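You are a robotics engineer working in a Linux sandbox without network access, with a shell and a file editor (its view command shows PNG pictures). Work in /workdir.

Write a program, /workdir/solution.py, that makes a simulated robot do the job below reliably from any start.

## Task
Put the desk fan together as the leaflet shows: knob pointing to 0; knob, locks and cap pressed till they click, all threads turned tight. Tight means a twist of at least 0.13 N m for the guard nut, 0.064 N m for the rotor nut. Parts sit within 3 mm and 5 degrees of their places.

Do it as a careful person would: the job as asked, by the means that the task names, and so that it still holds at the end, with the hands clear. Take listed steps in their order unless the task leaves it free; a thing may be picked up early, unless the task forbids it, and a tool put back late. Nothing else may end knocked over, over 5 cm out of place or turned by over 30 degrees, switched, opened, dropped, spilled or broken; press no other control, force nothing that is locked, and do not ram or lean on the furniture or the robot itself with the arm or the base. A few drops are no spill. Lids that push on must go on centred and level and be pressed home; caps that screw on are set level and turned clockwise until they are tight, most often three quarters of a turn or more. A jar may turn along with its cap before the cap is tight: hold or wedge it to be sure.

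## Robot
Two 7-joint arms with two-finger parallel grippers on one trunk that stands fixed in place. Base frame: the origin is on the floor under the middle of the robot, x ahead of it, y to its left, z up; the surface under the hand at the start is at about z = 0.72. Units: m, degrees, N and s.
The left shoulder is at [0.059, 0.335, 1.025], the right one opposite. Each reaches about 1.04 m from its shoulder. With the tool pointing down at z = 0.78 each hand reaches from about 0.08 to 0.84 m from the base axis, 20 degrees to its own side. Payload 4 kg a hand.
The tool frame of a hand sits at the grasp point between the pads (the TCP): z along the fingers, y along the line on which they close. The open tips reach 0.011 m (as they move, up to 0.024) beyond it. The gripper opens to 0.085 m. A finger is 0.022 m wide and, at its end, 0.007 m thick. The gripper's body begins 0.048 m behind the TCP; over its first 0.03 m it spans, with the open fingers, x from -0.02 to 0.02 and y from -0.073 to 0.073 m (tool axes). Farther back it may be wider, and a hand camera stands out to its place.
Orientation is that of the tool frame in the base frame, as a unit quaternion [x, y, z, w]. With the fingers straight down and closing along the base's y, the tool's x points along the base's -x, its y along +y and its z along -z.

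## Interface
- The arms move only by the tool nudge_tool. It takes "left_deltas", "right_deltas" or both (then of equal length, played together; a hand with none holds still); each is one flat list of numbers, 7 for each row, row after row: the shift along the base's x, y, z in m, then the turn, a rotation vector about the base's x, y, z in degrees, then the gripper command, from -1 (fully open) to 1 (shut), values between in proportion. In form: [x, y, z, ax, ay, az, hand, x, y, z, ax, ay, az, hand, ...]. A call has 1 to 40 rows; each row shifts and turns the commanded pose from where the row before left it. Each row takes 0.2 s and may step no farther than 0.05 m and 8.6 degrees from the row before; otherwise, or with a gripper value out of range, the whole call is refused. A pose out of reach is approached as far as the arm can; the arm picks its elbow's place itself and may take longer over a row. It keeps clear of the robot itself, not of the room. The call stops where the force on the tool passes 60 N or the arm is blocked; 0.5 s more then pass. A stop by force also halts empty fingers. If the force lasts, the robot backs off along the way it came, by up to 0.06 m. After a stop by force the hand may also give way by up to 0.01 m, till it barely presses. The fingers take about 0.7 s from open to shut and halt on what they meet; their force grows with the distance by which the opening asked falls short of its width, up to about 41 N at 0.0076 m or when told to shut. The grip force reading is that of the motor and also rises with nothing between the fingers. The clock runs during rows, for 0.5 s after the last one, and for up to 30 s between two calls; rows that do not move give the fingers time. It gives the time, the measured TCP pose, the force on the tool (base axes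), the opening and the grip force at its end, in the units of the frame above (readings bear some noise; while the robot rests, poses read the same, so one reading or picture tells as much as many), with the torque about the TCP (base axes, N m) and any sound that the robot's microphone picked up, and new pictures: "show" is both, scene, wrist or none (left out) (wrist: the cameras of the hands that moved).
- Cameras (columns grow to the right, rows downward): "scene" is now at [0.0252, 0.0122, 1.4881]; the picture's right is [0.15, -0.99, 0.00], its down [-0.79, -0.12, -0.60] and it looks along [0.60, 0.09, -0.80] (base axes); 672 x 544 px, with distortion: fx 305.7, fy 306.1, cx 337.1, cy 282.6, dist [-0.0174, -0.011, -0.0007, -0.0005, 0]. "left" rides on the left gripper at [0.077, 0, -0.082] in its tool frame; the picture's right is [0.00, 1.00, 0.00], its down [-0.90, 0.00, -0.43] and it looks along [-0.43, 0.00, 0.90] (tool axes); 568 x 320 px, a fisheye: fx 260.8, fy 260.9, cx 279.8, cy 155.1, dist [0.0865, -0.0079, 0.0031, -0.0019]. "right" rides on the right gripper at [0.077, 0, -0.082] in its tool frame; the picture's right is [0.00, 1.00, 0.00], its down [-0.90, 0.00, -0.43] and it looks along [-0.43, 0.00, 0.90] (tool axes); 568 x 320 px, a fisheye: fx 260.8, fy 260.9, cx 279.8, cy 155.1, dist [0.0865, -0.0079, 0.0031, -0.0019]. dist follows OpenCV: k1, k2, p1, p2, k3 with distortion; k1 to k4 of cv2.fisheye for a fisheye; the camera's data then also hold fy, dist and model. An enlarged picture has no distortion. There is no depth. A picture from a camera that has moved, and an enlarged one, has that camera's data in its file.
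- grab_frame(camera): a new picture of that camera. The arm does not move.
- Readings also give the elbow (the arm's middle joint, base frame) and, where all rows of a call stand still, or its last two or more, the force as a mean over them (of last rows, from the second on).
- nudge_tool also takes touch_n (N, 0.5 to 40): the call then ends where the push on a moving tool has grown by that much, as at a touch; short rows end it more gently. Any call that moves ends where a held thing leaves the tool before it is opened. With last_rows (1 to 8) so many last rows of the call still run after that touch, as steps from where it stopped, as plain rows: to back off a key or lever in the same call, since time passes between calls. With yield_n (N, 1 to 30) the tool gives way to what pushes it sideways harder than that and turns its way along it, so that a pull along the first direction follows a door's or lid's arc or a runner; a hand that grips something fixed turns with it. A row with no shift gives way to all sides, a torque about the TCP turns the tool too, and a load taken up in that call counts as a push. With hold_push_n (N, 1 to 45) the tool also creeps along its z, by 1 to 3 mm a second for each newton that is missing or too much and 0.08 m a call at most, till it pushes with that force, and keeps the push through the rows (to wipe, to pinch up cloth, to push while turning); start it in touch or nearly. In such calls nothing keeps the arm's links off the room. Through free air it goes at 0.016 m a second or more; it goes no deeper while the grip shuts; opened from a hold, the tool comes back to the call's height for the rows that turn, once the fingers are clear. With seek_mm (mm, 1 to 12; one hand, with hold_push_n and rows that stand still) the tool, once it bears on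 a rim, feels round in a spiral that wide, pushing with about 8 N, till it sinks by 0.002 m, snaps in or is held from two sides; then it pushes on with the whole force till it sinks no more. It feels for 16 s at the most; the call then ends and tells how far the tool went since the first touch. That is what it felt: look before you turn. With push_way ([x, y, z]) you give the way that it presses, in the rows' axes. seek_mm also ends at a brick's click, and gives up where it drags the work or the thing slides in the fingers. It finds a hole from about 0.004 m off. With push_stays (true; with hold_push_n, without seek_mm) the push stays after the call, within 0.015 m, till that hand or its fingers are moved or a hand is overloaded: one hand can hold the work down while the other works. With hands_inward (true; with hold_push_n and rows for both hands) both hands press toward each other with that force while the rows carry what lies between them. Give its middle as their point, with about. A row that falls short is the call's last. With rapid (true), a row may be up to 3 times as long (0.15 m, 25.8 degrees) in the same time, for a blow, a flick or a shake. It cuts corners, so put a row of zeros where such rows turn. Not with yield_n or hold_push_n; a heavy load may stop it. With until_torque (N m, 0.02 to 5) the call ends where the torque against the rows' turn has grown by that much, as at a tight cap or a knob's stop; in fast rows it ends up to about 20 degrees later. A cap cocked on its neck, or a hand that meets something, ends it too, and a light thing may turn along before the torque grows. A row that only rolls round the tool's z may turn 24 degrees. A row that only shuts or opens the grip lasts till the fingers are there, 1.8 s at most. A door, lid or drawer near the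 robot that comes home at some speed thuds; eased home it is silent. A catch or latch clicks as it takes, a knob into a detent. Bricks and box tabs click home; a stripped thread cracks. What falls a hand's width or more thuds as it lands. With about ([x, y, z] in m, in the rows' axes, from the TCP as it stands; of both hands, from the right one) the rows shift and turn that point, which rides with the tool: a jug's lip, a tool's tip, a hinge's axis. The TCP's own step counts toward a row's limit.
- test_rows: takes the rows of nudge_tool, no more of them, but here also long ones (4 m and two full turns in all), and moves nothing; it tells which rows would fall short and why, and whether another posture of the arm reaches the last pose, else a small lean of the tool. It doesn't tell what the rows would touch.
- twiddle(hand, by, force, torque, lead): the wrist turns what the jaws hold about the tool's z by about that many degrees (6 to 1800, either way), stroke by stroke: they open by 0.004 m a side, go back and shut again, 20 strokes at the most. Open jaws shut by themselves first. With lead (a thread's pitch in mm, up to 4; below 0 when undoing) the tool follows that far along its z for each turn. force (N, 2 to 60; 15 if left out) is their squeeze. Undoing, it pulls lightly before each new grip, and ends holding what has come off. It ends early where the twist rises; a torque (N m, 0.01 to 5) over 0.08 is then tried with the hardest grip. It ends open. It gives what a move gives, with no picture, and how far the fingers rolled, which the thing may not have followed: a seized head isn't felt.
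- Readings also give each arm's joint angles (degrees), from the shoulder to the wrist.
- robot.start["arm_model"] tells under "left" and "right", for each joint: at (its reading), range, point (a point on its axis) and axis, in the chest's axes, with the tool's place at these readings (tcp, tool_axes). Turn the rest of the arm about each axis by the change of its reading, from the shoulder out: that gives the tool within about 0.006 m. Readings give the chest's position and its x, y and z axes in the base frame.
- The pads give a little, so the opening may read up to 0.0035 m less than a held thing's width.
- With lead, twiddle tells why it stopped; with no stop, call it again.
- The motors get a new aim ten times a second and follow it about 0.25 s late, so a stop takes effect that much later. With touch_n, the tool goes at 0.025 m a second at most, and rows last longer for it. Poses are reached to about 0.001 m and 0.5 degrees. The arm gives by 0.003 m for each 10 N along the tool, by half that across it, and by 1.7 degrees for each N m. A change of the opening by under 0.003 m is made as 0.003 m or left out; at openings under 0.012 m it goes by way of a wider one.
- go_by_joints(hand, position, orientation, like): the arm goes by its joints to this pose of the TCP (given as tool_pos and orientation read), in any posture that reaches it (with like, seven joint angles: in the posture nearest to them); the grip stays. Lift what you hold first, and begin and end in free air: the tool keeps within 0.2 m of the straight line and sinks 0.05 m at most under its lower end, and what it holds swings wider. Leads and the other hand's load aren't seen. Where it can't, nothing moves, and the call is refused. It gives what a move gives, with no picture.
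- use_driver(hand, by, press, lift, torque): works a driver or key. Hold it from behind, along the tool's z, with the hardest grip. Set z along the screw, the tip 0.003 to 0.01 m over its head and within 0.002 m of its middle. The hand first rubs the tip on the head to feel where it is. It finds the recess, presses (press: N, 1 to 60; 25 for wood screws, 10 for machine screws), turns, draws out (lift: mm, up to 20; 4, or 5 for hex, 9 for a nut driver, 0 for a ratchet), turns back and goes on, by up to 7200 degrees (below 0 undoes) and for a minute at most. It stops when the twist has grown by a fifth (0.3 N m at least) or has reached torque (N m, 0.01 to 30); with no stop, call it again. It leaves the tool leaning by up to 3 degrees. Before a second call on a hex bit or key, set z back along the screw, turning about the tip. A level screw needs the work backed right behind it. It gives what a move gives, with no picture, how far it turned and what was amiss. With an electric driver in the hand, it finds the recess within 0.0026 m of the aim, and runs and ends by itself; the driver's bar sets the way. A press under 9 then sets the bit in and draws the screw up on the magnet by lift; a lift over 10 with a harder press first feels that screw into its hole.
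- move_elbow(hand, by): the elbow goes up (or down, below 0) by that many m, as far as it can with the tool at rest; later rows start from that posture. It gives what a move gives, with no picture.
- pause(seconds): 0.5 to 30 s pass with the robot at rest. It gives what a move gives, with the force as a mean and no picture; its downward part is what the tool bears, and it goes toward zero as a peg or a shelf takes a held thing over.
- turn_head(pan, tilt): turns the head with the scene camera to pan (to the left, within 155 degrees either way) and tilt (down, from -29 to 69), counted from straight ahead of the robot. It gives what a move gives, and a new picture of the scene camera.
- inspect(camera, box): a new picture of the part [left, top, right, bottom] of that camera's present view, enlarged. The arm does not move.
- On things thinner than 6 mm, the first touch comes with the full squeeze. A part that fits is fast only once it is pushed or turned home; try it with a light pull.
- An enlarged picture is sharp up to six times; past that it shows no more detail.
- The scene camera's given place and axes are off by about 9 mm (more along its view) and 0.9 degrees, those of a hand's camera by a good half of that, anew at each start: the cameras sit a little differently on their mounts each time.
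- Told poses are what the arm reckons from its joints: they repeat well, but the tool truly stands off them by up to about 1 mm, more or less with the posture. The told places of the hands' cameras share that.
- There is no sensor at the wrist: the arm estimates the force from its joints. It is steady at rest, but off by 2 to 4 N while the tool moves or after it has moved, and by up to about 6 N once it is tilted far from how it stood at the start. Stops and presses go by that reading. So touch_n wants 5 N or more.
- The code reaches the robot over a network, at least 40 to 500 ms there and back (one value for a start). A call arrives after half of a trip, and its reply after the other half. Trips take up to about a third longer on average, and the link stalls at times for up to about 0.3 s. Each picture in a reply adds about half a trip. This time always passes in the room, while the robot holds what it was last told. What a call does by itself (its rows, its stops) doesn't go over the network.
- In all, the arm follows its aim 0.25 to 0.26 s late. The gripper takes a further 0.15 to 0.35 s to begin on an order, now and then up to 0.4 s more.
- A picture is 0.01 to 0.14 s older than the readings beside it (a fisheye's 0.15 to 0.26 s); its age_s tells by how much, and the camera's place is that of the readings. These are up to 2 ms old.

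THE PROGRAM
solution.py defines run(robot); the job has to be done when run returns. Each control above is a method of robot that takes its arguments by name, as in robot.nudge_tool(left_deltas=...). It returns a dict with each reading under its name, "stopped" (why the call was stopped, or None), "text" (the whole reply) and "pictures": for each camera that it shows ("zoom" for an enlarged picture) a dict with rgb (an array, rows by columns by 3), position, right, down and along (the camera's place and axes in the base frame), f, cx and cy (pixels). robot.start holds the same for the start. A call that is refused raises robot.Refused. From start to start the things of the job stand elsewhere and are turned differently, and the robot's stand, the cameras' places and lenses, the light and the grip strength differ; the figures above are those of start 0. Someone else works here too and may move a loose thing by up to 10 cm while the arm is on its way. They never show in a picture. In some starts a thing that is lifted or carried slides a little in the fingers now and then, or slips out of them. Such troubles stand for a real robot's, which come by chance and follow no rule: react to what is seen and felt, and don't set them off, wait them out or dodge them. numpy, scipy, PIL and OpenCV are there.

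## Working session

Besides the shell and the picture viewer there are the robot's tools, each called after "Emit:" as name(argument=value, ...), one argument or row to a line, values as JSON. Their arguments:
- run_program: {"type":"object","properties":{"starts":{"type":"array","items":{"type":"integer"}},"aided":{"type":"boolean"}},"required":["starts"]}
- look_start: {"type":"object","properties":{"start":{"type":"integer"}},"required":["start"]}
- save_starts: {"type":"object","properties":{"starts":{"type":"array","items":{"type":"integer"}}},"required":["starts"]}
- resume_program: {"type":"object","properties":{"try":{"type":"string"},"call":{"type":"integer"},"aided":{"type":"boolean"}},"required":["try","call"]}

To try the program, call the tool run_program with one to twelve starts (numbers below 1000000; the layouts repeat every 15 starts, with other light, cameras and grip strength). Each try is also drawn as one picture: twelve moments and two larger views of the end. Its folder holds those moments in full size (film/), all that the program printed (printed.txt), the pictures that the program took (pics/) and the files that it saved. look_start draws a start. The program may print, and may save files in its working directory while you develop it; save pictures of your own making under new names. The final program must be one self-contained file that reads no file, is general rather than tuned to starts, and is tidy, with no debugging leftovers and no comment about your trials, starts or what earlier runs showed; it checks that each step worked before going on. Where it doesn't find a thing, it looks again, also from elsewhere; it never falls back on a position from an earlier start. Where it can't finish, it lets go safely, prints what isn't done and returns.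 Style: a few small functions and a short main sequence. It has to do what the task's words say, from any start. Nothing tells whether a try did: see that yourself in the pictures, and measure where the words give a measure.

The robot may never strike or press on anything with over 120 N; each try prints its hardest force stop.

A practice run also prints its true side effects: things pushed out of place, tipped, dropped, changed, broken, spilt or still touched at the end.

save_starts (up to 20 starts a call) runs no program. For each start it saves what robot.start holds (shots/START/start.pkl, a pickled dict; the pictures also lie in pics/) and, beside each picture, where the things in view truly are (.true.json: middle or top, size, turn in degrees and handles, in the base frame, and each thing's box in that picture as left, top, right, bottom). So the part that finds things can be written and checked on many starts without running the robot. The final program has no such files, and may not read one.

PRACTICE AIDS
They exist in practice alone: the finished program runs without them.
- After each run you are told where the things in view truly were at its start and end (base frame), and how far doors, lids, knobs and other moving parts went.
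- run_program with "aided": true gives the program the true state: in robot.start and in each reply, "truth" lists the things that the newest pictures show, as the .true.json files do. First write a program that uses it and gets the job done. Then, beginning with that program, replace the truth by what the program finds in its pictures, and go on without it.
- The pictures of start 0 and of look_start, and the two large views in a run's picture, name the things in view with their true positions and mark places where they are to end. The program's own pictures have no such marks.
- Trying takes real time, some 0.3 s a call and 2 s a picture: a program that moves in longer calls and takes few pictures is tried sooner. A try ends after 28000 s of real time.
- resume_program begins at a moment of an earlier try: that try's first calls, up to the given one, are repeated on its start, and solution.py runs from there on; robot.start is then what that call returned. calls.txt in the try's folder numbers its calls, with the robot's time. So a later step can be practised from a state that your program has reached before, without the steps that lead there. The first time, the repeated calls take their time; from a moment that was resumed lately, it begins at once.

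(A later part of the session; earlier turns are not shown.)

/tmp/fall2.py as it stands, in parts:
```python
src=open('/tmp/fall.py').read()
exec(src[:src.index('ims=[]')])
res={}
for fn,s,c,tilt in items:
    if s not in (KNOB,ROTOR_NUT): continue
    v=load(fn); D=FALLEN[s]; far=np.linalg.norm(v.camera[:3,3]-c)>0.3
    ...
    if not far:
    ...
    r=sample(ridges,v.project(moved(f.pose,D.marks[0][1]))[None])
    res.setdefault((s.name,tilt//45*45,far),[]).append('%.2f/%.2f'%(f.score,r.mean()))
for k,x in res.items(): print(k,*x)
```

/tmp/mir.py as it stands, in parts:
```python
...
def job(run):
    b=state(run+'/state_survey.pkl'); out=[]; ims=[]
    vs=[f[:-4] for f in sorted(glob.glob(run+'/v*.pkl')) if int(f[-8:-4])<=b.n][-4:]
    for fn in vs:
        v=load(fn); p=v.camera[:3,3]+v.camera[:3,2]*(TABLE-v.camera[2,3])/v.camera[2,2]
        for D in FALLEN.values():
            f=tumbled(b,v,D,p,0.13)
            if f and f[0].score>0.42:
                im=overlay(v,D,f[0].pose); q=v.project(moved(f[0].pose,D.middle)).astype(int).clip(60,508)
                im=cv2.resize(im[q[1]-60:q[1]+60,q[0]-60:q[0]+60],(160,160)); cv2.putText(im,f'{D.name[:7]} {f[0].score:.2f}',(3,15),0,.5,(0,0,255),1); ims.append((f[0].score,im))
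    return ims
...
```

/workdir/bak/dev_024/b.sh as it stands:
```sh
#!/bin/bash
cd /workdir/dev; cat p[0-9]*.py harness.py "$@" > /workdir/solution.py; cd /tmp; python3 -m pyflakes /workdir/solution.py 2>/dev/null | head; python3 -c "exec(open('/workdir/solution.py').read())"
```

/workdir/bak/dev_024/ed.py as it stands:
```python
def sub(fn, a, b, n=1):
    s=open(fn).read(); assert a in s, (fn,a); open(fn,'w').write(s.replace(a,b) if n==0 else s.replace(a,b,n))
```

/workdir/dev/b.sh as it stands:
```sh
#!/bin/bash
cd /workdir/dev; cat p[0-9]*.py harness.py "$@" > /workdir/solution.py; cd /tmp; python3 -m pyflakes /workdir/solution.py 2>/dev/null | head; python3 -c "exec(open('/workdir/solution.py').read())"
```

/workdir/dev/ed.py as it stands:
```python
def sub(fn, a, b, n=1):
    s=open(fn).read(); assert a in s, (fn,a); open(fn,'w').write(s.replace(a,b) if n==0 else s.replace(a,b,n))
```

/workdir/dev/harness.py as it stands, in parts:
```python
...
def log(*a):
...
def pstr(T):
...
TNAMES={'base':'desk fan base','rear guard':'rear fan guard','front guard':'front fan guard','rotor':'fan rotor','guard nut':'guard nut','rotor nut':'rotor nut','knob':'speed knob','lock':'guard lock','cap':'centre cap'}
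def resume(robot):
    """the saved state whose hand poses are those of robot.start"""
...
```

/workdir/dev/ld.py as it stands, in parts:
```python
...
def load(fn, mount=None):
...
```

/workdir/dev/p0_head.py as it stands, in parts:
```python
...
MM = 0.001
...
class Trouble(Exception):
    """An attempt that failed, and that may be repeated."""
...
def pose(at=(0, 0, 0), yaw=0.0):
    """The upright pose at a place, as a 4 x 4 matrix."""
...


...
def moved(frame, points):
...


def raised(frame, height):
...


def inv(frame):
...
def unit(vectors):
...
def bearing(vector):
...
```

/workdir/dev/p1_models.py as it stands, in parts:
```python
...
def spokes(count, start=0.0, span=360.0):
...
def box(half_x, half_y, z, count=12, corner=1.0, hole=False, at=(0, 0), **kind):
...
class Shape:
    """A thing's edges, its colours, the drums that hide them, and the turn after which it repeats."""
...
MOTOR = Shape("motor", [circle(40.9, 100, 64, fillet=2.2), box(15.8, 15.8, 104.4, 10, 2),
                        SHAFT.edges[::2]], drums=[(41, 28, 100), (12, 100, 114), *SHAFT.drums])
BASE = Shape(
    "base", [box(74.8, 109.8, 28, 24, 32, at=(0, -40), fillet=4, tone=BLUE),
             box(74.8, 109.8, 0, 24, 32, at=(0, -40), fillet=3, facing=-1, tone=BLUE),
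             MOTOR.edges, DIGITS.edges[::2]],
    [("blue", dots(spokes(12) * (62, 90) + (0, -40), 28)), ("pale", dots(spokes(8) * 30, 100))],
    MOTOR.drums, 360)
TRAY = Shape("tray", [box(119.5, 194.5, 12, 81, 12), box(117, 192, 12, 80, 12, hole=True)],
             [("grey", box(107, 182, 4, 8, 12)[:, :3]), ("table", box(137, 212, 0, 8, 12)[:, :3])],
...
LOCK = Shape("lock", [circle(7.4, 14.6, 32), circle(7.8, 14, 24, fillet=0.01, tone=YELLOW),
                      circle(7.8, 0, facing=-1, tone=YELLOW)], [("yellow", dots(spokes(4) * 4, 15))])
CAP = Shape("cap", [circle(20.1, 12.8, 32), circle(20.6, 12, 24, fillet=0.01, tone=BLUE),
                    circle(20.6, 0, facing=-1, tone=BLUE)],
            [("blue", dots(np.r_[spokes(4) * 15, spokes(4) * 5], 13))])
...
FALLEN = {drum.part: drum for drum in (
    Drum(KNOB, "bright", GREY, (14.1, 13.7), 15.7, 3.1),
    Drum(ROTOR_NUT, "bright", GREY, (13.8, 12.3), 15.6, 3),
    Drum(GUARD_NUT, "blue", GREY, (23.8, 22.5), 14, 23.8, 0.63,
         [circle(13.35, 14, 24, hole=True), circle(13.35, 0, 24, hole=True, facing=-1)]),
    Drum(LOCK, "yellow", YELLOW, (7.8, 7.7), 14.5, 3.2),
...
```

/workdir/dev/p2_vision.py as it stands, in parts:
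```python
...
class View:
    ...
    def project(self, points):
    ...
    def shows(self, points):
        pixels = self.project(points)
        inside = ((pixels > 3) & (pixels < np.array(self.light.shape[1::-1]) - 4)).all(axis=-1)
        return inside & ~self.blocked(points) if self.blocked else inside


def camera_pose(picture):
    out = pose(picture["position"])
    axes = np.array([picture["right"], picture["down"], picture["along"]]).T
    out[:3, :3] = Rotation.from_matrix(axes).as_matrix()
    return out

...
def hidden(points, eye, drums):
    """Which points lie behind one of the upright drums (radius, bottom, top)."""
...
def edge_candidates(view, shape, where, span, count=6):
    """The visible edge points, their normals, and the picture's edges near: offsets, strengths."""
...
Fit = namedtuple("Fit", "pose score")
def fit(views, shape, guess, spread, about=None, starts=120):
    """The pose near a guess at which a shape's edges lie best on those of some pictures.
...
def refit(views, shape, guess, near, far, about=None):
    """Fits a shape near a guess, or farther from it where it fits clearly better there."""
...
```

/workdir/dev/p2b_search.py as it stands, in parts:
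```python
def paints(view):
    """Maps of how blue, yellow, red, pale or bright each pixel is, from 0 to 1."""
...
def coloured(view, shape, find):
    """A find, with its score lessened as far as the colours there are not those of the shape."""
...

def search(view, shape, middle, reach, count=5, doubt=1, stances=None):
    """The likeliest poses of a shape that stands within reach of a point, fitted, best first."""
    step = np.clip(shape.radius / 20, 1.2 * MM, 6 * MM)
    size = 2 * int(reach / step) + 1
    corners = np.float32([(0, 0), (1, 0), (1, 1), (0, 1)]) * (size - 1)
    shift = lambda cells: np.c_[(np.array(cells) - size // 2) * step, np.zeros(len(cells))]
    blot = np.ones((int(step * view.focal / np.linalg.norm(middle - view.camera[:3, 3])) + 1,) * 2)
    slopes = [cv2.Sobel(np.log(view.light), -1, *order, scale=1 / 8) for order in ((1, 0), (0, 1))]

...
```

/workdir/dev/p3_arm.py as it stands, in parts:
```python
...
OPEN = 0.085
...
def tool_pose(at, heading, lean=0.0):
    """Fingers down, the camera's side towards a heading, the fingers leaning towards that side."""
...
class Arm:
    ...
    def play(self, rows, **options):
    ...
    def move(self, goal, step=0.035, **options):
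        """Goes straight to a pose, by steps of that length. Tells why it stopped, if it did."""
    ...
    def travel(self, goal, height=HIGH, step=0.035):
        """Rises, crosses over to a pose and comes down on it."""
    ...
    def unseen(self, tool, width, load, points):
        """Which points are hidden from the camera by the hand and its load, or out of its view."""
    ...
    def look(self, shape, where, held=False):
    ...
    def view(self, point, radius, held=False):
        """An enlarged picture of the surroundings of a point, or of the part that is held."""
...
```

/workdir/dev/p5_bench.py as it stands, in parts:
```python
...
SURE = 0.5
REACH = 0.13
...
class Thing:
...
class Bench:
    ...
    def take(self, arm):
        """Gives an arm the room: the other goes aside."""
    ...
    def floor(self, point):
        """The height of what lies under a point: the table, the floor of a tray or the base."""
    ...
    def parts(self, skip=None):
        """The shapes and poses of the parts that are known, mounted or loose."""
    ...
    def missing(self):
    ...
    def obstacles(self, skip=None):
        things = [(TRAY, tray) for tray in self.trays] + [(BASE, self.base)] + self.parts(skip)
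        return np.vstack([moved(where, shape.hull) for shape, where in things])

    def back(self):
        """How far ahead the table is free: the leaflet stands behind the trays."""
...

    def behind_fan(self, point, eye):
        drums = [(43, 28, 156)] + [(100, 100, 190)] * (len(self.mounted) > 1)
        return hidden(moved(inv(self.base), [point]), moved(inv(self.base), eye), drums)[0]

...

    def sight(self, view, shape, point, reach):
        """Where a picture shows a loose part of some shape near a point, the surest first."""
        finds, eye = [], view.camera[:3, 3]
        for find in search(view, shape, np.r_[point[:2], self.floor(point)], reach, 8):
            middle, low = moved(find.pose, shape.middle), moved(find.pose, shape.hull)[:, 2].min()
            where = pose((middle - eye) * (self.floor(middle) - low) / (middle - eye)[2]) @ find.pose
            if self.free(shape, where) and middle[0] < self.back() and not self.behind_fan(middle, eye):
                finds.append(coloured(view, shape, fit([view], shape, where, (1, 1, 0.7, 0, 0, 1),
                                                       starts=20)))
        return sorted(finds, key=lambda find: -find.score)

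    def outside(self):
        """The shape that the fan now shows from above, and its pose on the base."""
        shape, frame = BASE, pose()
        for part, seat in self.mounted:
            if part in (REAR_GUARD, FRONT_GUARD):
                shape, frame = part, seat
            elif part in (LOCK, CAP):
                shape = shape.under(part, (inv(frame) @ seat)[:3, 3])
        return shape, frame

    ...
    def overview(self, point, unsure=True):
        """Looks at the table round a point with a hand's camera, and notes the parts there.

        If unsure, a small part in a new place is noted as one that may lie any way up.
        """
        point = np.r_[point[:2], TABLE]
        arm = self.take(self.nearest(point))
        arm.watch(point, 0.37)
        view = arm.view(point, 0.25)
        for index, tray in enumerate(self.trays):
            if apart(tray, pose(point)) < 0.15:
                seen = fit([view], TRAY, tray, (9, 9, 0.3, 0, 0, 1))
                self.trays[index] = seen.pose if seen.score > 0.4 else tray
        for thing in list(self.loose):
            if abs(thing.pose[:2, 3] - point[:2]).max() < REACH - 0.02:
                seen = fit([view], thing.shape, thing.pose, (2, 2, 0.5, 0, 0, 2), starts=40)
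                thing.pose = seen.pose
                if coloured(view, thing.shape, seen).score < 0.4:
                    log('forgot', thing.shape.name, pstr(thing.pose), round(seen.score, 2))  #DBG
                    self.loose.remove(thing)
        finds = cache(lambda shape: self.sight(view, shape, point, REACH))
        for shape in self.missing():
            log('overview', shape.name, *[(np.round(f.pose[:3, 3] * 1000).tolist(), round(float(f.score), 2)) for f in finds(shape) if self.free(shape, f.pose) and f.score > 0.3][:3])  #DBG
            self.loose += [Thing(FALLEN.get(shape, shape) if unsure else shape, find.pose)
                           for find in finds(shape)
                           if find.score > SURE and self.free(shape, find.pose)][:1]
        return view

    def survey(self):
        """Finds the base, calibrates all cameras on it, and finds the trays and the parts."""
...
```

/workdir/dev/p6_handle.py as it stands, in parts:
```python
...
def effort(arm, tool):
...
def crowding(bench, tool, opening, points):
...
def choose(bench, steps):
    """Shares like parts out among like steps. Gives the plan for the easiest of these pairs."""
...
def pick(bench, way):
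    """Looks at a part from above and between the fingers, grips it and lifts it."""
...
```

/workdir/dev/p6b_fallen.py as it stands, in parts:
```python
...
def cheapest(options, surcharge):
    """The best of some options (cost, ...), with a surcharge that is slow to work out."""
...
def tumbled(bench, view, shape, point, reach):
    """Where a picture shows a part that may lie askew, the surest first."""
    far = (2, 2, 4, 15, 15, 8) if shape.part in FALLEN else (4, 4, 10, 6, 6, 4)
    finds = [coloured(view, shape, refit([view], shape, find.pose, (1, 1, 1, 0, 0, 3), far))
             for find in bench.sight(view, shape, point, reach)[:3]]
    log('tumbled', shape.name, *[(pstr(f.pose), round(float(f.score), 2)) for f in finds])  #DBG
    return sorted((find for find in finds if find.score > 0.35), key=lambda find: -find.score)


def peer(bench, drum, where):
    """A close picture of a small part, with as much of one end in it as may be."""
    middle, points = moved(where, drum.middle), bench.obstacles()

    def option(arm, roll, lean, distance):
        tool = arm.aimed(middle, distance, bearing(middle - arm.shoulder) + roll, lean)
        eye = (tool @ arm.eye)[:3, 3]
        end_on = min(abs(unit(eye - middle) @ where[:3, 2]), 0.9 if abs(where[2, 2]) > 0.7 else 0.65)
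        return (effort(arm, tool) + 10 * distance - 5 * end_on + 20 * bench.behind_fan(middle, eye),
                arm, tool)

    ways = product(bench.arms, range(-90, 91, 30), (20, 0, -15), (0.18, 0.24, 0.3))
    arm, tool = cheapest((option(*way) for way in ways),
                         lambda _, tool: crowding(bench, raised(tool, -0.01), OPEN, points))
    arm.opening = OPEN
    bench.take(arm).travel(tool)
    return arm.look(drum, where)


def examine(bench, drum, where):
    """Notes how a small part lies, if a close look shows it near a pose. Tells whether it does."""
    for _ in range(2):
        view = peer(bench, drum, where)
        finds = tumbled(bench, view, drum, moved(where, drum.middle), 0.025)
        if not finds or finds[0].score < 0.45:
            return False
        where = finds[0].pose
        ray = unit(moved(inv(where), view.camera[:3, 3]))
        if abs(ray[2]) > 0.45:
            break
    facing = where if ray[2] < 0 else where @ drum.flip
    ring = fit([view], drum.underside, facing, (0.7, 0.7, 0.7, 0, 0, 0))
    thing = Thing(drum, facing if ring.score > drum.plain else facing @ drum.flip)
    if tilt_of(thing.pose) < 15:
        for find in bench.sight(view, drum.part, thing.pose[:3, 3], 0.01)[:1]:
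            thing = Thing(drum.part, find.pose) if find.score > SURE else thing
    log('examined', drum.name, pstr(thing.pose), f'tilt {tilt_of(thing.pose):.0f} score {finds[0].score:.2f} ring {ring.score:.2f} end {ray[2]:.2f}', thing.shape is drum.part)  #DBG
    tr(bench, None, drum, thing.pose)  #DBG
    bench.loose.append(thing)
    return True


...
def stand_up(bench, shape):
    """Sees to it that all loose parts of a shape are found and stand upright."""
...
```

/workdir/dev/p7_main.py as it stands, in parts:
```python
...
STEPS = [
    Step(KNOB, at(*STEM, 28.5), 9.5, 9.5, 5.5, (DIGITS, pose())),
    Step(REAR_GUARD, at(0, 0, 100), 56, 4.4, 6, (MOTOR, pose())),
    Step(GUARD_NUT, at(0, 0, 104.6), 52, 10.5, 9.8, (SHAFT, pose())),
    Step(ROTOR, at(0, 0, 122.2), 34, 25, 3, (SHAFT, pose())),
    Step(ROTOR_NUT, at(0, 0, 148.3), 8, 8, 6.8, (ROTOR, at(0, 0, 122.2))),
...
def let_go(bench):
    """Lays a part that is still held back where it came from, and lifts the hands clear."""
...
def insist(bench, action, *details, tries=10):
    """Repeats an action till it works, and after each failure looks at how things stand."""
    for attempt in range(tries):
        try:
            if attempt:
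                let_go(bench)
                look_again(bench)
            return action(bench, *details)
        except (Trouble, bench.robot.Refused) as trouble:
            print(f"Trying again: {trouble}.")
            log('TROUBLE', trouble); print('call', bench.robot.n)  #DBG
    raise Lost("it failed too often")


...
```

View /tmp/m.png

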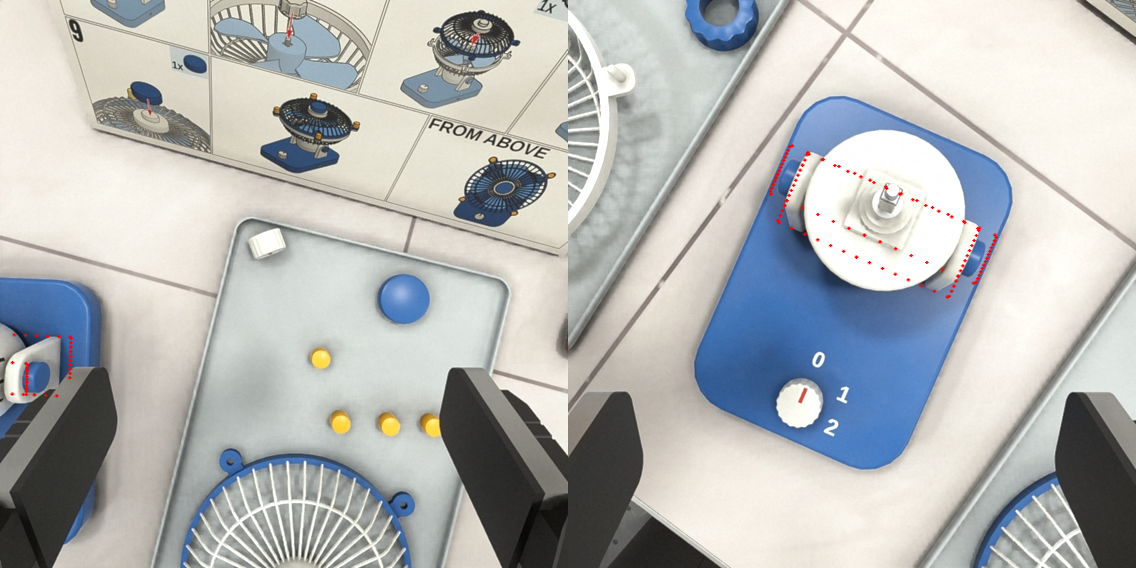

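```bash
cd /workdir/dev; cat > /tmp/ed6.py <<'EOF'
exec(open('/workdir/dev/ed.py').read())
f='p1_models.py'
sub(f,'TRAY = Shape(','STAND = Shape("stand", [box(63, 25, 28), box(63, 15, 88)], drums=MOTOR.drums)\nTRAY = Shape(')
f='p2_vision.py'
sub(f,'''        return inside & ~self.blocked(points) if self.blocked else inside
''','''        return inside & ~self.blocked(points) if self.blocked else inside

    def blank(self, points):
        """Takes the colours off a thing that is known, so that nothing else is found there."""
        border = cv2.convexHull(self.project(points).clip(-9999, 9999).astype(np.int32))
        for paint in self.paints.values():
            cv2.fillConvexPoly(paint, border, 0)
''')
f='p5_bench.py'
sub(f,'''[(BASE, self.base)] + self.parts(skip)
        return np.vstack([moved(where, shape.hull) for shape, where in things])''','''[(BASE, self.base), (STAND, self.base)]
        return np.vstack([moved(where, shape.hull) for shape, where in things + self.parts(skip)])''')
s=open(f).read(); i=s.index('    def behind_fan('); j=s.index('    def outside(')
s=s[:i]+'''    def sight(self, view, shape, point, reach):
        """Where a picture shows a part near a point that is not yet known, the surest first."""
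        for other, where in [(STAND, self.base), *self.parts()]:
            view.blank(moved(where, other.hull))
        finds, eye = [], view.camera[:3, 3]
        for find in search(view, shape, np.r_[point[:2], self.floor(point)], reach, 8):
            middle, low = moved(find.pose, shape.middle), moved(find.pose, shape.hull)[:, 2].min()
            where = pose((middle - eye) * (self.floor(middle) - low) / (middle - eye)[2]) @ find.pose
            if middle[0] < self.back():
                find = fit([view], shape, where, (1, 1, 0.7, 0, 0, 1), starts=20)
                finds.append(coloured(view, shape, find))
        return sorted(finds, key=lambda find: -find.score)

'''+s[j:]
i=s.index('        finds = cache(lambda shape: self.sight'); j=s.index('        return view\n\n    def survey')
s=s[:i]+'''        for shape in self.missing():
            for find in self.sight(view, shape, point, REACH)[:1]:
                log('overview', shape.name, np.round(find.pose[:3, 3] * 1000).tolist(), round(float(find.score), 2))  #DBG
                if find.score > SURE:
                    self.loose.append(Thing(FALLEN.get(shape, shape) if unsure else shape, find.pose))
'''+s[j:]
open(f,'w').write(s)
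f='p6b_fallen.py'
s=open(f).read(); i=s.index('def peer('); j=s.index('def examine(')
s=s[:i]+'''def peer(bench, drum, where):
    """A close picture of a small part, with as much of one end in it as may be."""
    middle, points = moved(where, drum.middle), bench.obstacles()
    fan = [(45, 28, 156)] + [(100, 100, 190)] * (len(bench.mounted) > 1)

    def option(arm, side, distance, roll, lean):
        ray = unit(np.r_[side, 1])
        eye = middle + distance * ray
        tool = tool_pose((0, 0, 0), bearing(eye - arm.shoulder) + roll, lean)
        tool[:3, 3] = eye - moved(tool, arm.eye[:3, 3])
        hid = (arm.unseen(tool, OPEN, None, moved(where, drum.hull[::20])).any()
               or hidden(moved(inv(bench.base), [middle]), moved(inv(bench.base), eye), fan)[0])
        return (effort(arm, tool) + 10 * distance + 20 * hid + 8 * ray @ (tool @ arm.eye)[:3, 2]
                - 6 * abs(ray @ where[:3, 2]), arm, tool)

    sides = [(0, 0), *0.45 * spokes(8), *0.9 * spokes(12)]
    ways = product(bench.arms, sides, (0.18, 0.24, 0.3), (0, -45, 45, -90, 90), (0, 20, 40))
    arm, tool = cheapest((option(*way) for way in ways),
                         lambda _, tool: crowding(bench, raised(tool, -0.01), OPEN, points))
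    arm.opening = OPEN
    bench.take(arm).travel(tool)
    return arm.look(drum, where)


'''+s[j:]
open(f,'w').write(s)
sub(f,'''        if abs(ray[2]) > 0.45:
            break
''','''        if abs(ray[2]) > 0.35:
            break
''')
EOF
python3 /tmp/ed6.py; time OMP_NUM_THREADS=1 OPENBLAS_NUM_THREADS=1 python3 /tmp/mir.py
```

```text
71
real	1m31.453s
user	2m29.139s
sys	0m3.256s
```

View /tmp/m.png

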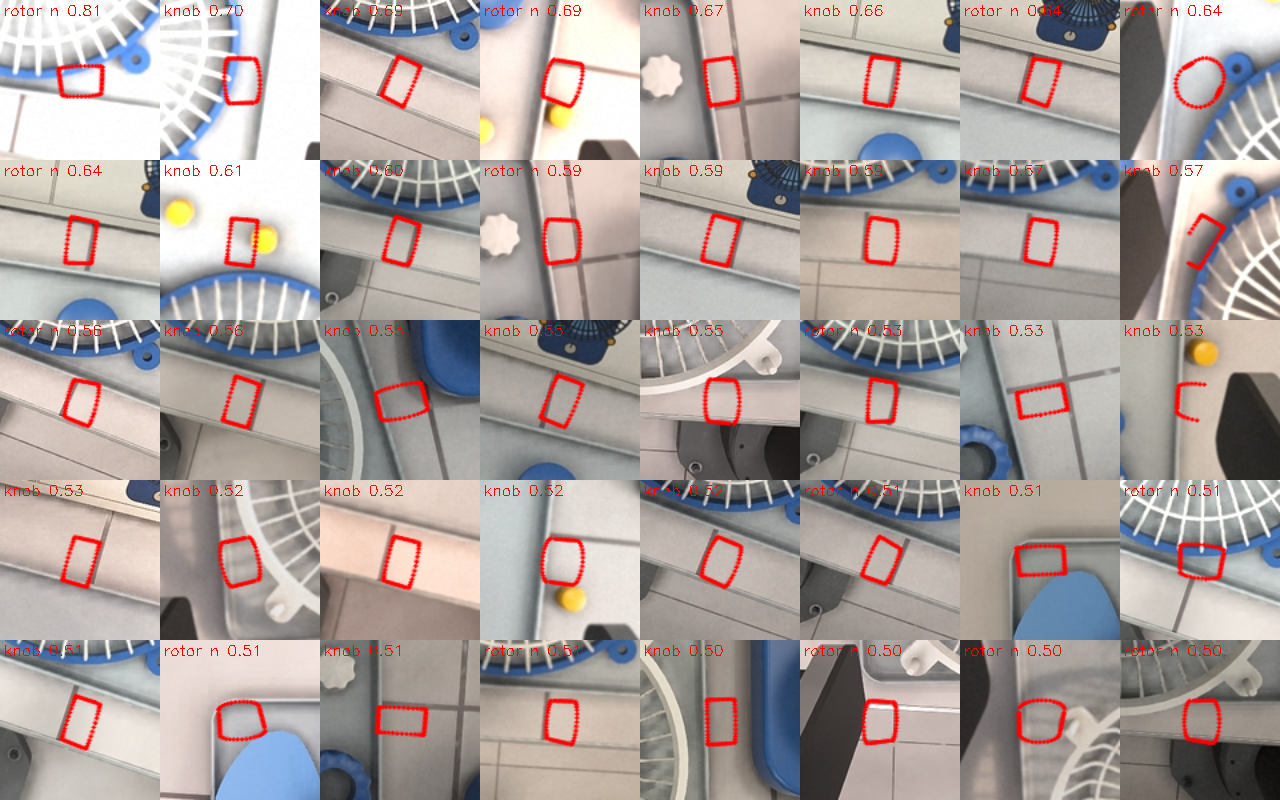

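```bash
cd /workdir/dev; cat > /tmp/ed7.py <<'EOF'
exec(open('/workdir/dev/ed.py').read())
f='p2b_search.py'
sub(f,'''def search(''','''def weakest(view, shape, where):
    """How well the faintest stretch of a shape's outline shows in a picture."""
    points, _, offsets, strengths = edge_candidates(view, shape, where, 2 * MM)
    votes = (strengths * (abs(offsets) < 1.5 * MM)).max(1)
    ways = unit(view.project(points) - view.project(moved(where, shape.middle)))
    return min(votes[ways @ way > 0.92].sum() / max((ways @ way > 0.92).sum(), 1) for way in spokes(16))


def search(''')
EOF
python3 /tmp/ed7.py; sed -i "s/'%.2f\/%.2f'%(f.score,r.mean())/'%.2f\/%.2f'%(f.score,weakest(v,D,f.pose))/; s/^    if s not in (KNOB,ROTOR_NUT): continue//" /tmp/fall2.py; python3 /tmp/fall2.py; sed -i "s/{f\[0\].score:.2f}'/{f[0].score:.2f} {weakest(v,D,f[0].pose):.2f}'/; s/D.name\[:7\]/D.name[:1]/; s/ims.append((f\[0\].score,im))/ims.append((weakest(v,D,f[0].pose),im))/; s/r\[:40\]/r[:24]/" /tmp/mir.py;  OMP_NUM_THREADS=1 OPENBLAS_NUM_THREADS=1 python3 /tmp/mir.py
```

```text
('knob', 90, np.True_) 0.84/0.96
('knob', 90, np.False_) 0.74/0.94 0.76/0.81 0.79/0.59 0.86/0.95
('knob', 180, np.True_) 0.92/0.99 0.93/0.99
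('knob', 180, np.False_) 0.81/0.96 0.86/0.95 0.82/0.97
('guard nut', 90, np.True_) 0.71/0.91
('guard nut', 90, np.False_) 0.57/0.96 0.63/0.98 0.50/0.57
('guard nut', 180, np.True_) 0.86/0.83
('guard nut', 180, np.False_) 0.72/0.95 0.77/0.96 0.82/0.94
('rotor nut', 90, np.True_) 0.78/0.86 0.73/0.68
('rotor nut', 90, np.False_) 0.63/0.85
('lock', 90, np.True_) 0.88/0.88
('lock', 90, np.False_) 0.71/0.98 0.80/0.99 0.73/0.66 0.68/0.99
('cap', 180, np.True_) 0.81/0.95
('cap', 180, np.False_) 0.48/0.00 0.39/0.00 0.64/0.33 0.39/0.00
('rotor nut', 135, np.True_) 0.54/0.00
('knob', 0, np.False_) 0.82/0.98 0.77/0.95 0.81/0.98 0.86/0.44 0.59/0.67 0.72/0.85 0.73/0.98 0.69/0.96 0.86/0.96 0.56/0.70
('guard nut', 0, np.False_) 0.66/0.98 0.46/0.87 0.67/0.98 0.64/0.97 0.72/0.97 0.66/0.98 0.46/0.56 0.64/0.97 0.72/0.97
('rotor nut', 0, np.False_) 0.69/0.92 0.55/0.94 0.53/0.91 0.54/0.88 0.53/0.87 0.50/0.91 0.68/0.90 0.54/0.86
('lock', 0, np.False_) 0.72/0.25 0.91/0.99 0.91/0.99 0.86/0.99 1.32/0.96 1.29/0.94 1.26/0.72 1.24/0.95 0.88/0.98 1.30/0.76 1.29/0.96 1.21/0.98 1.11/0.98 1.44/0.98 1.45/0.98 0.79/0.96 0.82/0.95 0.95/0.97 0.90/0.95 0.81/0.97 0.90/0.98 0.84/0.97 0.81/0.97 0.78/0.97 0.85/0.99 0.66/0.05 0.55/0.79 0.83/0.93 0.81/0.94 0.79/0.96 0.81/0.95 0.81/0.95 0.81/0.96 0.83/0.96
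('cap', 0, np.False_) 0.90/0.96 0.74/0.93 0.81/0.97 0.84/0.94
71
```

View /tmp/m.png

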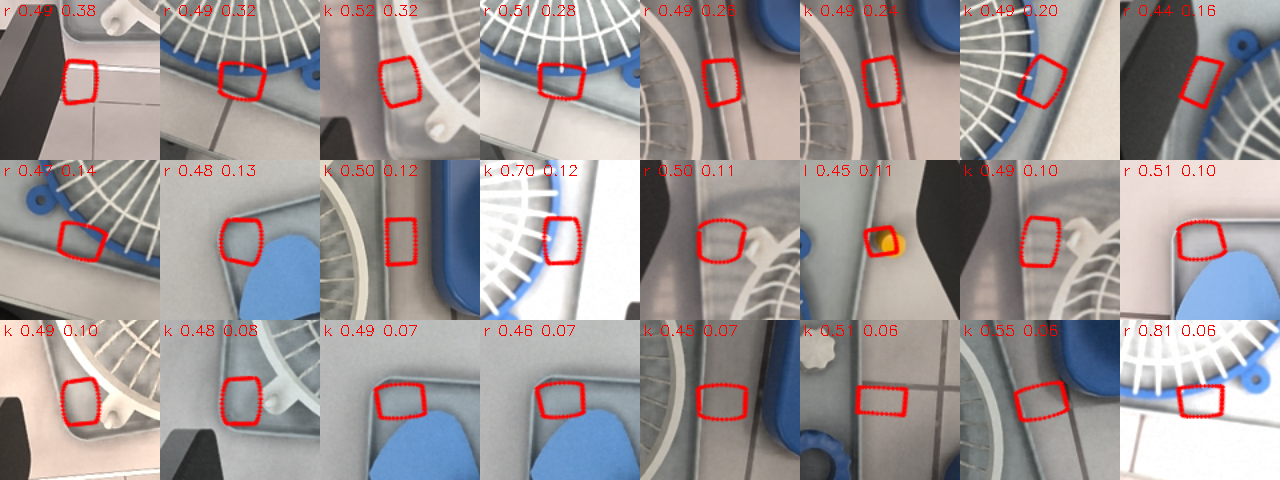

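```bash
cd /workdir/dev; cat > /tmp/ed8.py <<'EOF'
exec(open('/workdir/dev/ed.py').read())
f='p6b_fallen.py'
s=open(f).read(); i=s.index('    far = (2, 2, 4'); j=s.index('def peer(')
s=s[:i]+'''    far, finds = (3, 3, 5, 15, 15, 8) if shape.part in FALLEN else (4, 4, 10, 6, 6, 4), []
    for find in bench.sight(view, shape, point, reach)[:4]:
        where, score = coloured(view, shape, refit([view], shape, find.pose, (1, 1, 1, 0, 0, 3), far))
        whole = min(0.4 + weakest(view, shape, where), 1) if shape.part in FALLEN else 1
        finds.append(Fit(where, score * whole))
    log('tumbled', shape.name, *[(pstr(f.pose), round(float(f.score), 2)) for f in finds])  #DBG
    return sorted((find for find in finds if find.score > 0.3), key=lambda find: -find.score)


'''+s[j:]
s=s.replace('finds[0].score < 0.45','finds[0].score < 0.4')
s=s.replace('''    facing = where if''','''    else:
        return False
    facing = where if''').replace('''    for _ in range(2):
        view = peer''','''    for _ in range(3):
        view = peer''')
open(f,'w').write(s)
EOF
python3 /tmp/ed8.py; cat > e_drop.py <<'EOF'
def drop_one(bench, shape, rng):
    step = [s for s in STEPS if s.shape is shape][0]
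    way = choose(bench, [step]); pick(bench, way); arm = way.arm
    h = rng.uniform(0.02, 0.14)
    to = unit((bench.base @ way.seat - arm.tool)[:2, 3]) * rng.uniform(0, 0.05) * (h > 0.07)
    arm.move(pose([*to, h]) @ arm.tool, 0.02)
    arm.opening = way.opening
    arm.load, arm.spill = None, arm.tool @ inv(arm.load.hold)
    arm.play([[*to / 5, 0.015, 0, 0, 4]] * 4)
    arm.play([[0] * 6] * 5)
    raise Trouble('dropped on purpose')

def mend(bench, shape, flag, rng):
    if flag: flag.pop(); drop_one(bench, shape, rng)
    stand_up(bench, shape)

def true_of(bench, shape):
    bench.take(None); bench.robot.grab_frame(camera='scene')
    return [(t['centre'], t.get('tilt')) for t in bench.robot.truth if t['name'] == TNAMES[shape.name] and (t.get('tilt') or shape is not LOCK)]

def run(robot):
    bench = resume(robot); rng = np.random.default_rng(SEED)
    for shape in ORDER:
        n = bench.robot.n; log('=== drop', shape.name)
        try: insist(bench, mend, shape, [1], rng); res = 'ok'
        except Lost as e: res = f'LOST {e}'; let_go(bench)
        print(shape.name, res, n, bench.robot.n, true_of(bench, shape))
        if res != 'ok': ORDER[:] = [s if s is not shape else CAP if shape is not CAP else LOCK for s in ORDER]
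EOF
echo 'SEED=1; ORDER=[KNOB,ROTOR_NUT,GUARD_NUT,LOCK,CAP]*2' > /tmp/o.py; sed -i 's/print(f"Trying again: {trouble}.")/print(f"Trying again: {trouble}.") if "purpose" not in str(trouble) else 0  #DBG\n            #DBG3 print(f"Trying again: {trouble}.")/; s/; print(.call., bench.robot.n)  #DBG/, bench.robot.n)  #DBG/' p7_main.py; sed -i "s/log('TROUBLE', trouble), bench.robot.n)/log('TROUBLE', trouble, bench.robot.n)/" p7_main.py; grep -n "TROUBLE" p7_main.py; ./b.sh e_drop.py /tmp/o.py
```

```text
88:            log('TROUBLE', trouble, bench.robot.n)  #DBG
```

Emit:
resume_program(
  try="024_start110",
  call=63,
  aided=true,
)

```text
start 110: the program ran to its end; ended at 1956 s after 928 calls; force stops 0; side effects: none; picture: runs/030_start110/film.png
truly, at the start (base frame, m): desk fan base middle [0.585, 0.096, 0.798], turned -32.0 degrees; rear fan guard middle [0.552, 0.37, 0.753], turned -90.0 degrees; fan rotor middle [0.75, 0.405, 0.737], turned -45.0 degrees; front fan guard middle [0.552, -0.17, 0.748], turned -90.0 degrees; speed knob middle [0.771, -0.071, 0.732], turned -45.0 degrees; guard nut middle [0.705, 0.282, 0.731], turned -90.0 degrees; rotor nut middle [0.78, 0.282, 0.732], turned -90.0 degrees; guard lock middle [0.673, -0.093, 0.731], turned -166.0 degrees; guard lock middle [0.756, -0.3, 0.727], turned -129.0 degrees; guard lock middle [0.615, -0.304, 0.727], turned 111.0 degrees; guard lock middle [0.718, -0.133, 0.731], turned -70.0 degrees; centre cap middle [0.796, -0.242, 0.73], turned 153.0 degrees; guard draining tray middle [0.64, -0.17, 0.726], turned -90.0 degrees; rotor draining tray middle [0.64, 0.37, 0.726], turned -90.0 degrees
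truly, at the end (base frame, m): desk fan base middle [0.585, 0.096, 0.798], turned -32.0 degrees; rear fan guard middle [0.555, 0.375, 0.753], turned -88.0 degrees; fan rotor middle [0.75, 0.405, 0.737], turned -45.0 degrees; front fan guard middle [0.552, -0.17, 0.748], turned -90.0 degrees; speed knob middle [0.547, 0.417, 0.743], turned -36.0 degrees; guard nut middle [0.587, 0.418, 0.737], turned 157.0 degrees; rotor nut middle [0.77, 0.268, 0.732], turned -80.0 degrees; guard lock middle [0.726, -0.119, 0.731], turned 130.0 degrees; guard lock middle [0.756, -0.3, 0.727], turned -129.0 degrees; guard lock middle [0.67, -0.249, 0.731], turned 117.0 degrees; guard lock middle [0.724, -0.135, 0.731], turned -76.0 degrees; centre cap middle [0.701, -0.213, 0.73], turned -83.0 degrees; cabinet top panel middle [0.544, -0.715, 0.74], turned -94.0 degrees; rotor draining tray middle [0.64, 0.37, 0.726], turned -90.0 degrees
truly, parts that move: left teal door pivot pin slides from 0 (shut) to 8 (open) mm: -0 at the start, -0 to -0 on the way, -0 at the end; right orange cabinet door turns from 0 (shut) to 150 (open) degrees: 0 at the start, 0 to 0 on the way, 0 at the end; left orange cabinet door turns from 0 (shut) to 150 (open) degrees: 0 at the start, 0 to 0 on the way, 0 at the end; right pink door handle screw turns from 0 (shut) to 720 (open) degrees: 0 at the start, 0 to 0 on the way, 0 at the end; right pink door pivot pin slides from 0 (shut) to 8 (open) mm: -0 at the start, -0 to -0 on the way, -0 at the end; left pink door pivot pin slides from 0 (shut) to 8 (open) mm: -0 at the start, -0 to -0 on the way, -0 at the end
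knob LOST the knob is nowhere to be seen 63 219 [([0.552, 0.415, 0.742], 88)]
rotor nut ok 222 259 [([0.791, 0.303, 0.732], 0)]
Trying again: something is in the way to the guard nut.
guard nut ok 263 279 [([0.682, 0.302, 0.731], 0)]
lock ok 283 310 []
cap ok 314 354 [([0.75, -0.085, 0.73], 0)]
cap LOST the cap does not get upright 358 650 [([0.701, -0.213, 0.73], 180)]
rotor nut ok 653 684 [([0.77, 0.268, 0.732], 0)]
Trying again: the guard nut is not where it was.
guard nut LOST the guard nut is nowhere to be seen 688 854 [([0.587, 0.418, 0.737], 2)]
lock ok 857 884 []
lock ok 888 987 []
```

```bash
cd /workdir/dev; grep -E "^(===|TROUBLE|plan turn|turn|examined|forgot|TRUE)" ../runs/030_start110/log.txt | sed -E "s/\(' fan base'[^)]*\) //; s/ yaw [-0-9.]+ tilt \([^)]*\)//" | cut -c1-150 | head -90
```

```text
=== drop knob
TROUBLE dropped on purpose 78
examined knob (823.1,140.3,734.5) tilt 95 score 0.48 ring 0.56 end 0.75 False
TRUE ('peed knob', [0.831, 0.148], 0.719, -52.0, 90)
examined knob (823.0,140.4,734.8) tilt 94 score 0.46 ring 0.53 end 0.74 False
TRUE ('peed knob', [0.831, 0.148], 0.719, -52.0, 90)
examined knob (823.0,140.3,734.7) tilt 94 score 0.50 ring 0.52 end 0.73 False
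TRUE ('peed knob', [0.831, 0.148], 0.719, -52.0, 90)
examined knob (823.5,140.3,734.7) tilt 94 score 0.50 ring 0.53 end 0.74 False
TRUE ('peed knob', [0.831, 0.148], 0.719, -52.0, 90)
plan turn knob 5.0 left lean 40 roll 53 width 28 at (823.5,140.3,734.7)
turn 0 to lean 40 roll 40 room 3 (544.9,408.6,738.9)
=== drop rotor nut
TROUBLE dropped on purpose 235
examined rotor nut (791.6,302.5,724.2) tilt 0 score 0.45 ring 0.02 end -1.00 True
TRUE ('rotor nut', [0.791, 0.303], 0.724, -83.0, 0)
=== drop guard nut
TROUBLE something is in the way to the guard nut 269
forgot guard nut (707.9,281.2,724.0) 0.19
examined guard nut (682.4,301.2,724.2) tilt 0 score 0.64 ring 0.44 end -1.00 True
TRUE ('guard nut', [0.682, 0.302], 0.724, -90.0, 0)
=== drop lock
TROUBLE dropped on purpose 296
examined lock (715.4,-119.9,724.0) tilt 0 score 0.94 ring 0.16 end 1.00 True
TRUE ('uard lock', [0.715, -0.118], 0.724, 166.0, 0) ('uard lock', [0.719, -0.136], 0.724, -72.0, 0)
=== drop cap
TROUBLE dropped on purpose 327
examined cap (750.4,-87.4,724.0) tilt 0 score 0.96 ring 0.10 end 1.00 True
TRUE ('entre cap', [0.75, -0.085], 0.724, 157.0, 0)
=== drop cap
TROUBLE dropped on purpose 371
examined cap (692.5,-131.5,727.3) tilt 1 score 0.90 ring 0.41 end 1.00 False
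TRUE ('entre cap', [0.692, -0.13], 0.724, -136.0, 180)
plan turn cap 0.1 right lean 0 roll -4 width 42 at (692.5,-131.5,727.3)
turn 0 to lean 0 roll 60 room 18 (701.4,-217.1,725.2)
examined cap (700.5,-216.7,727.6) tilt 1 score 0.97 ring 0.39 end -1.00 False
TRUE ('entre cap', [0.701, -0.214], 0.724, -79.0, 180)
plan turn cap 0.1 right lean 0 roll -1 width 42 at (700.5,-216.7,727.6)
turn -0 to lean -0 roll 60 room 19 (701.2,-217.1,724.9)
examined cap (701.1,-215.2,727.6) tilt 1 score 0.96 ring 0.43 end -1.00 False
TRUE ('entre cap', [0.701, -0.213], 0.724, -18.0, 180)
plan turn cap 0.0 right lean -0 roll -5 width 42 at (701.1,-215.2,727.6)
turn 0 to lean 0 roll 60 room 18 (701.3,-217.1,724.9)
examined cap (700.7,-216.5,727.9) tilt 1 score 0.96 ring 0.40 end -1.00 False
TRUE ('entre cap', [0.701, -0.215], 0.724, 47.0, 180)
plan turn cap 0.1 right lean -0 roll -6 width 42 at (700.7,-216.5,727.9)
turn 0 to lean 0 roll 60 room 18 (701.2,-217.1,725.0)
examined cap (700.3,-216.2,727.4) tilt 1 score 0.97 ring 0.38 end -1.00 False
TRUE ('entre cap', [0.7, -0.214], 0.724, 112.0, 180)
plan turn cap 0.0 right lean -0 roll -11 width 42 at (700.3,-216.2,727.4)
turn 0 to lean 0 roll 60 room 18 (701.1,-217.0,725.3)
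examined cap (699.8,-217.1,727.8) tilt 0 score 0.97 ring 0.40 end -1.00 False
TRUE ('entre cap', [0.7, -0.215], 0.724, -178.0, 180)
plan turn cap 0.0 right lean -0 roll -0 width 42 at (699.8,-217.1,727.8)
turn -0 to lean -0 roll 60 room 18 (701.2,-217.2,724.6)
examined cap (701.1,-215.8,727.7) tilt 1 score 0.97 ring 0.40 end -1.00 False
TRUE ('entre cap', [0.701, -0.214], 0.724, -117.0, 180)
plan turn cap 0.0 right lean -0 roll -5 width 42 at (701.1,-215.8,727.7)
turn 0 to lean 0 roll 60 room 18 (701.3,-217.1,724.9)
examined cap (700.1,-216.6,728.4) tilt 1 score 0.96 ring 0.43 end 1.00 False
TRUE ('entre cap', [0.7, -0.214], 0.724, -52.0, 180)
plan turn cap 0.0 right lean 0 roll -12 width 42 at (700.1,-216.6,728.4)
turn 1 to lean 1 roll 60 room 18 (701.2,-217.0,725.2)
examined cap (701.6,-216.7,727.6) tilt 1 score 0.96 ring 0.43 end -1.00 False
TRUE ('entre cap', [0.702, -0.215], 0.724, 20.0, 180)
plan turn cap 0.1 right lean 0 roll 2 width 42 at (701.6,-216.7,727.6)
turn -0 to lean -0 roll 60 room 18 (701.3,-217.2,724.6)
examined cap (701.4,-216.3,727.4) tilt 1 score 0.96 ring 0.40 end -1.00 False
TRUE ('entre cap', [0.702, -0.214], 0.724, 79.0, 180)
plan turn cap 0.0 right lean -0 roll -13 width 42 at (701.4,-216.3,727.4)
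turn 1 to lean 1 roll 60 room 18 (701.2,-217.1,725.0)
examined cap (700.6,-216.2,727.3) tilt 0 score 0.96 ring 0.43 end -1.00 False
TRUE ('entre cap', [0.701, -0.214], 0.724, 153.0, 180)
plan turn cap 0.0 right lean 0 roll -1 width 42 at (700.6,-216.2,727.3)
turn -0 to lean -0 roll 60 room 18 (701.3,-217.1,725.0)
examined cap (701.7,-216.4,728.2) tilt 1 score 0.96 ring 0.42 end 1.00 False
TRUE ('entre cap', [0.702, -0.214], 0.724, -146.0, 180)
plan turn cap 0.1 right lean -0 roll 1 width 42 at (701.7,-216.4,728.2)
turn -0 to lean -0 roll 60 room 18 (701.2,-217.2,724.7)
=== drop rotor nut
TROUBLE dropped on purpose 666
examined rotor nut (769.5,267.0,724.2) tilt 0 score 0.43 ring 0.01 end -1.00 True
TRUE ('rotor nut', [0.77, 0.268], 0.724, -80.0, 0)
=== drop guard nut
TROUBLE dropped on purpose 701
examined guard nut (659.9,279.2,739.4) tilt 177 score 0.85 ring 0.97 end -1.00 False
TRUE ('guard nut', [0.66, 0.279], 0.724, 20.0, 180)
examined guard nut (660.0,279.6,739.3) tilt 178 score 0.87 ring 0.96 end -1.00 False
TRUE ('guard nut', [0.66, 0.279], 0.724, 20.0, 180)
plan turn guard nut 1.5 left lean -20 roll -66 width 47 at (660.0,279.6,739.3)
```

```bash
cd /workdir/runs/030_start110; sed -n '/^=== drop knob/,/^plan turn/p' log.txt | grep -v "^fit" | cut -c1-170 | tail -n 32; grep -E "^fit.*underside" log.txt | cut -c1-40 | head -12
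```

```text
  #116 242s nudge l  p=[793.0,147.4,983.9] h=-14.4 F=[-0.2,0.5,1.4] T=[-0.07,-0.01,0.02] w=85.1 g=0.1 q=[8,49,-16,50,14,57,-6]
tumbled knob ('(836.0,152.7,733.3) yaw -142.0 tilt (-45.1,-35.2)', 0.91) ('(759.8,267.2,738.1) yaw -180.3 tilt (-57.3,0.3)', 0.21) ('(817.9,264.4,739.8) yaw -180.3 tilt (
  #118 248s nudge l  p=[379.4,499.7,1040.3] h=29.9 F=[-0.6,0.2,0.3] T=[0.01,-0.16,0.01] w=85.1 g=0.0 q=[-29,8,-1,99,0,73,-2]
  #119 249s go_by l {'hand': 'left','position': [0.38,0.5,1.04],'like': [-10,10,-25,100,5,70,0],'orientation': [0.9659258262890682,0.2588190451025207,1.5848095757158822e-
  #120 254s nudge r  p=[742.1,55.9,970.2] h=74.9 F=[-0.9,-1.2,0.1] T=[0.14,0.03,-0.18] w=85.1 g=0.1 q=[4,62,-45,42,8,58,52]
  #121 257s nudge r  p=[743.5,55.9,755.8] h=74.9 F=[-1.1,-2.2,1.7] T=[0.08,-0.06,-0.02] w=85.1 g=0.2 q=[2,78,-44,51,10,38,61]
tumbled knob ('(835.4,150.0,733.7) yaw -142.2 tilt (-45.2,-35.0)', 0.46) ('(849.5,164.1,734.1) yaw -204.6 tilt (-52.1,23.8)', 0.13) ('(855.7,147.4,734.1) yaw -241.0 tilt 
examined knob (823.0,140.4,734.8) yaw 37.8 tilt (45.2,35.0) tilt 94 score 0.46 ring 0.53 end 0.74 False
TRUE (' fan base', [0.585, 0.096], 0.72, -32.0, 0) ('peed knob', [0.831, 0.148], 0.719, -52.0, 90)
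  #123 260s nudge r  p=[742.9,55.9,970.4] h=74.9 F=[-1.6,-4.4,-0.1] T=[0.5,-0.11,-0.09] w=85.1 g=0.0 q=[4,62,-44,42,7,58,53]
  #124 261s nudge r  p=[743.7,53.0,968.9] h=75.3 F=[-1.7,-0.5,0.3] T=[-0.06,0.0,-0.2] w=85.1 g=0.1 q=[4,62,-46,42,8,59,53]
  #125 264s nudge r  p=[743.1,53.2,756.4] h=75.0 F=[-0.6,-2.8,1.2] T=[0.13,0.17,-0.01] w=85.1 g=0.0 q=[2,78,-44,51,10,38,61]
tumbled knob ('(823.8,141.5,733.2) yaw 37.6 tilt (45.2,35.0)', 0.35) ('(848.4,164.2,733.5) yaw -205.2 tilt (-51.7,24.4)', 0.15) ('(811.0,164.5,733.1) yaw 8.8 tilt (56.3,8
  #127 267s nudge r  p=[742.4,53.3,971.0] h=75.0 F=[-1.0,-2.2,2.4] T=[0.0,0.07,-0.06] w=85.1 g=0.0 q=[4,62,-44,42,7,58,53]
  #128 272s nudge r  p=[380.3,-501.0,1039.5] h=-30.3 F=[1.7,-1.4,0.1] T=[0.18,0.26,-0.03] w=85.1 g=0.0 q=[-30,8,-2,98,0,73,-2]
  #129 272s go_by r {'hand': 'right','position': [0.38,-0.5,1.04],'like': [-10,10,-25,100,5,70,0],'orientation': [0.9659258262890682,-0.2588190451025207,-1.58480957571588
  #130 277s nudge l  p=[790.7,147.8,984.3] h=-14.0 F=[0.5,-0.2,0.7] T=[0.05,0.0,0.0] w=85.1 g=0.0 q=[8,49,-16,50,15,58,-7]
tumbled knob ('(836.0,152.5,733.3) yaw -141.6 tilt (-44.8,-35.5)', 0.91) ('(752.3,267.3,739.8) yaw -180.2 tilt (-0.0,-0.0)', 0.25) ('(817.9,266.4,742.0) yaw -179.8 tilt (
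  #132 283s nudge l  p=[379.9,500.5,1040.3] h=30.0 F=[0.7,-0.3,-0.9] T=[-0.13,0.02,0.04] w=85.1 g=0.1 q=[-30,8,-2,98,0,73,-2]
  #133 284s go_by l {'hand': 'left','position': [0.38,0.5,1.04],'like': [-10,10,-25,100,5,70,0],'orientation': [0.9659258262890682,0.2588190451025207,1.5848095757158822e-
  #134 289s nudge r  p=[743.8,56.4,969.3] h=75.0 F=[-0.7,-3.1,-0.3] T=[0.32,-0.09,-0.03] w=85.1 g=0.0 q=[5,62,-44,41,7,59,53]
  #135 291s nudge r  p=[743.8,55.0,756.4] h=75.0 F=[-1.4,-2.0,-0.5] T=[0.19,0.07,-0.05] w=85.1 g=0.1 q=[3,77,-43,51,9,38,62]
tumbled knob ('(835.2,150.1,733.6) yaw -141.3 tilt (-44.5,-35.8)', 0.5) ('(848.2,164.1,734.1) yaw -204.7 tilt (-52.1,23.9)', 0.13) ('(859.7,136.6,734.1) yaw -132.2 tilt (
examined knob (823.0,140.3,734.7) yaw 38.7 tilt (44.5,35.8) tilt 94 score 0.50 ring 0.52 end 0.73 False
TRUE (' fan base', [0.585, 0.096], 0.72, -32.0, 0) ('peed knob', [0.831, 0.148], 0.719, -52.0, 90)
  #137 294s nudge r  p=[743.8,55.4,970.0] h=75.4 F=[0.6,-0.6,1.2] T=[-0.11,0.28,0.14] w=85.1 g=0.1 q=[5,62,-44,41,8,59,53]
  #138 296s nudge r  p=[742.8,53.4,970.3] h=74.8 F=[1.3,-1.7,2.2] T=[-0.09,0.46,0.22] w=85.1 g=0.1 q=[4,62,-44,42,7,58,53]
  #139 298s nudge r  p=[743.3,52.8,755.4] h=74.9 F=[-1.6,-2.7,-0.7] T=[0.29,0.04,-0.14] w=85.1 g=0.1 q=[2,77,-43,52,9,37,62]
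tumbled knob ('(835.8,150.0,733.6) yaw -141.6 tilt (-44.8,-35.5)', 0.5) ('(850.0,162.0,734.1) yaw -216.3 tilt (-46.1,34.0)', 0.14) ('(848.4,123.5,734.0) yaw 46.9 tilt (39
examined knob (823.5,140.3,734.7) yaw 38.4 tilt (44.8,35.5) tilt 94 score 0.50 ring 0.53 end 0.74 False
TRUE (' fan base', [0.585, 0.096], 0.72, -32.0, 0) ('peed knob', [0.831, 0.148], 0.719, -52.0, 90)
plan turn knob 5.0 left lean 40 roll 53 width 28 at (823.5,140.3,734.7) yaw 38.4 tilt (44.8,35.5)
fit f0108_42_underside 0.56 (823.1,140.4
fit f0122_71_underside 0.53 (823.1,140.5
fit f0136_04_underside 0.52 (823.0,140.3
fit f0140_15_underside 0.53 (823.6,140.3
fit f0259_38_underside 0.02 (790.7,302.2
fit f0279_52_underside 0.44 (681.8,300.9
fit f0310_66_underside 0.16 (715.4,-119.
fit f0354_90_underside 0.10 (750.5,-87.4
fit f0387_07_underside 0.41 (692.7,-131.
fit f0409_23_underside 0.39 (700.7,-216.
fit f0431_38_underside 0.43 (701.4,-214.
fit f0453_53_underside 0.40 (701.0,-216.
```

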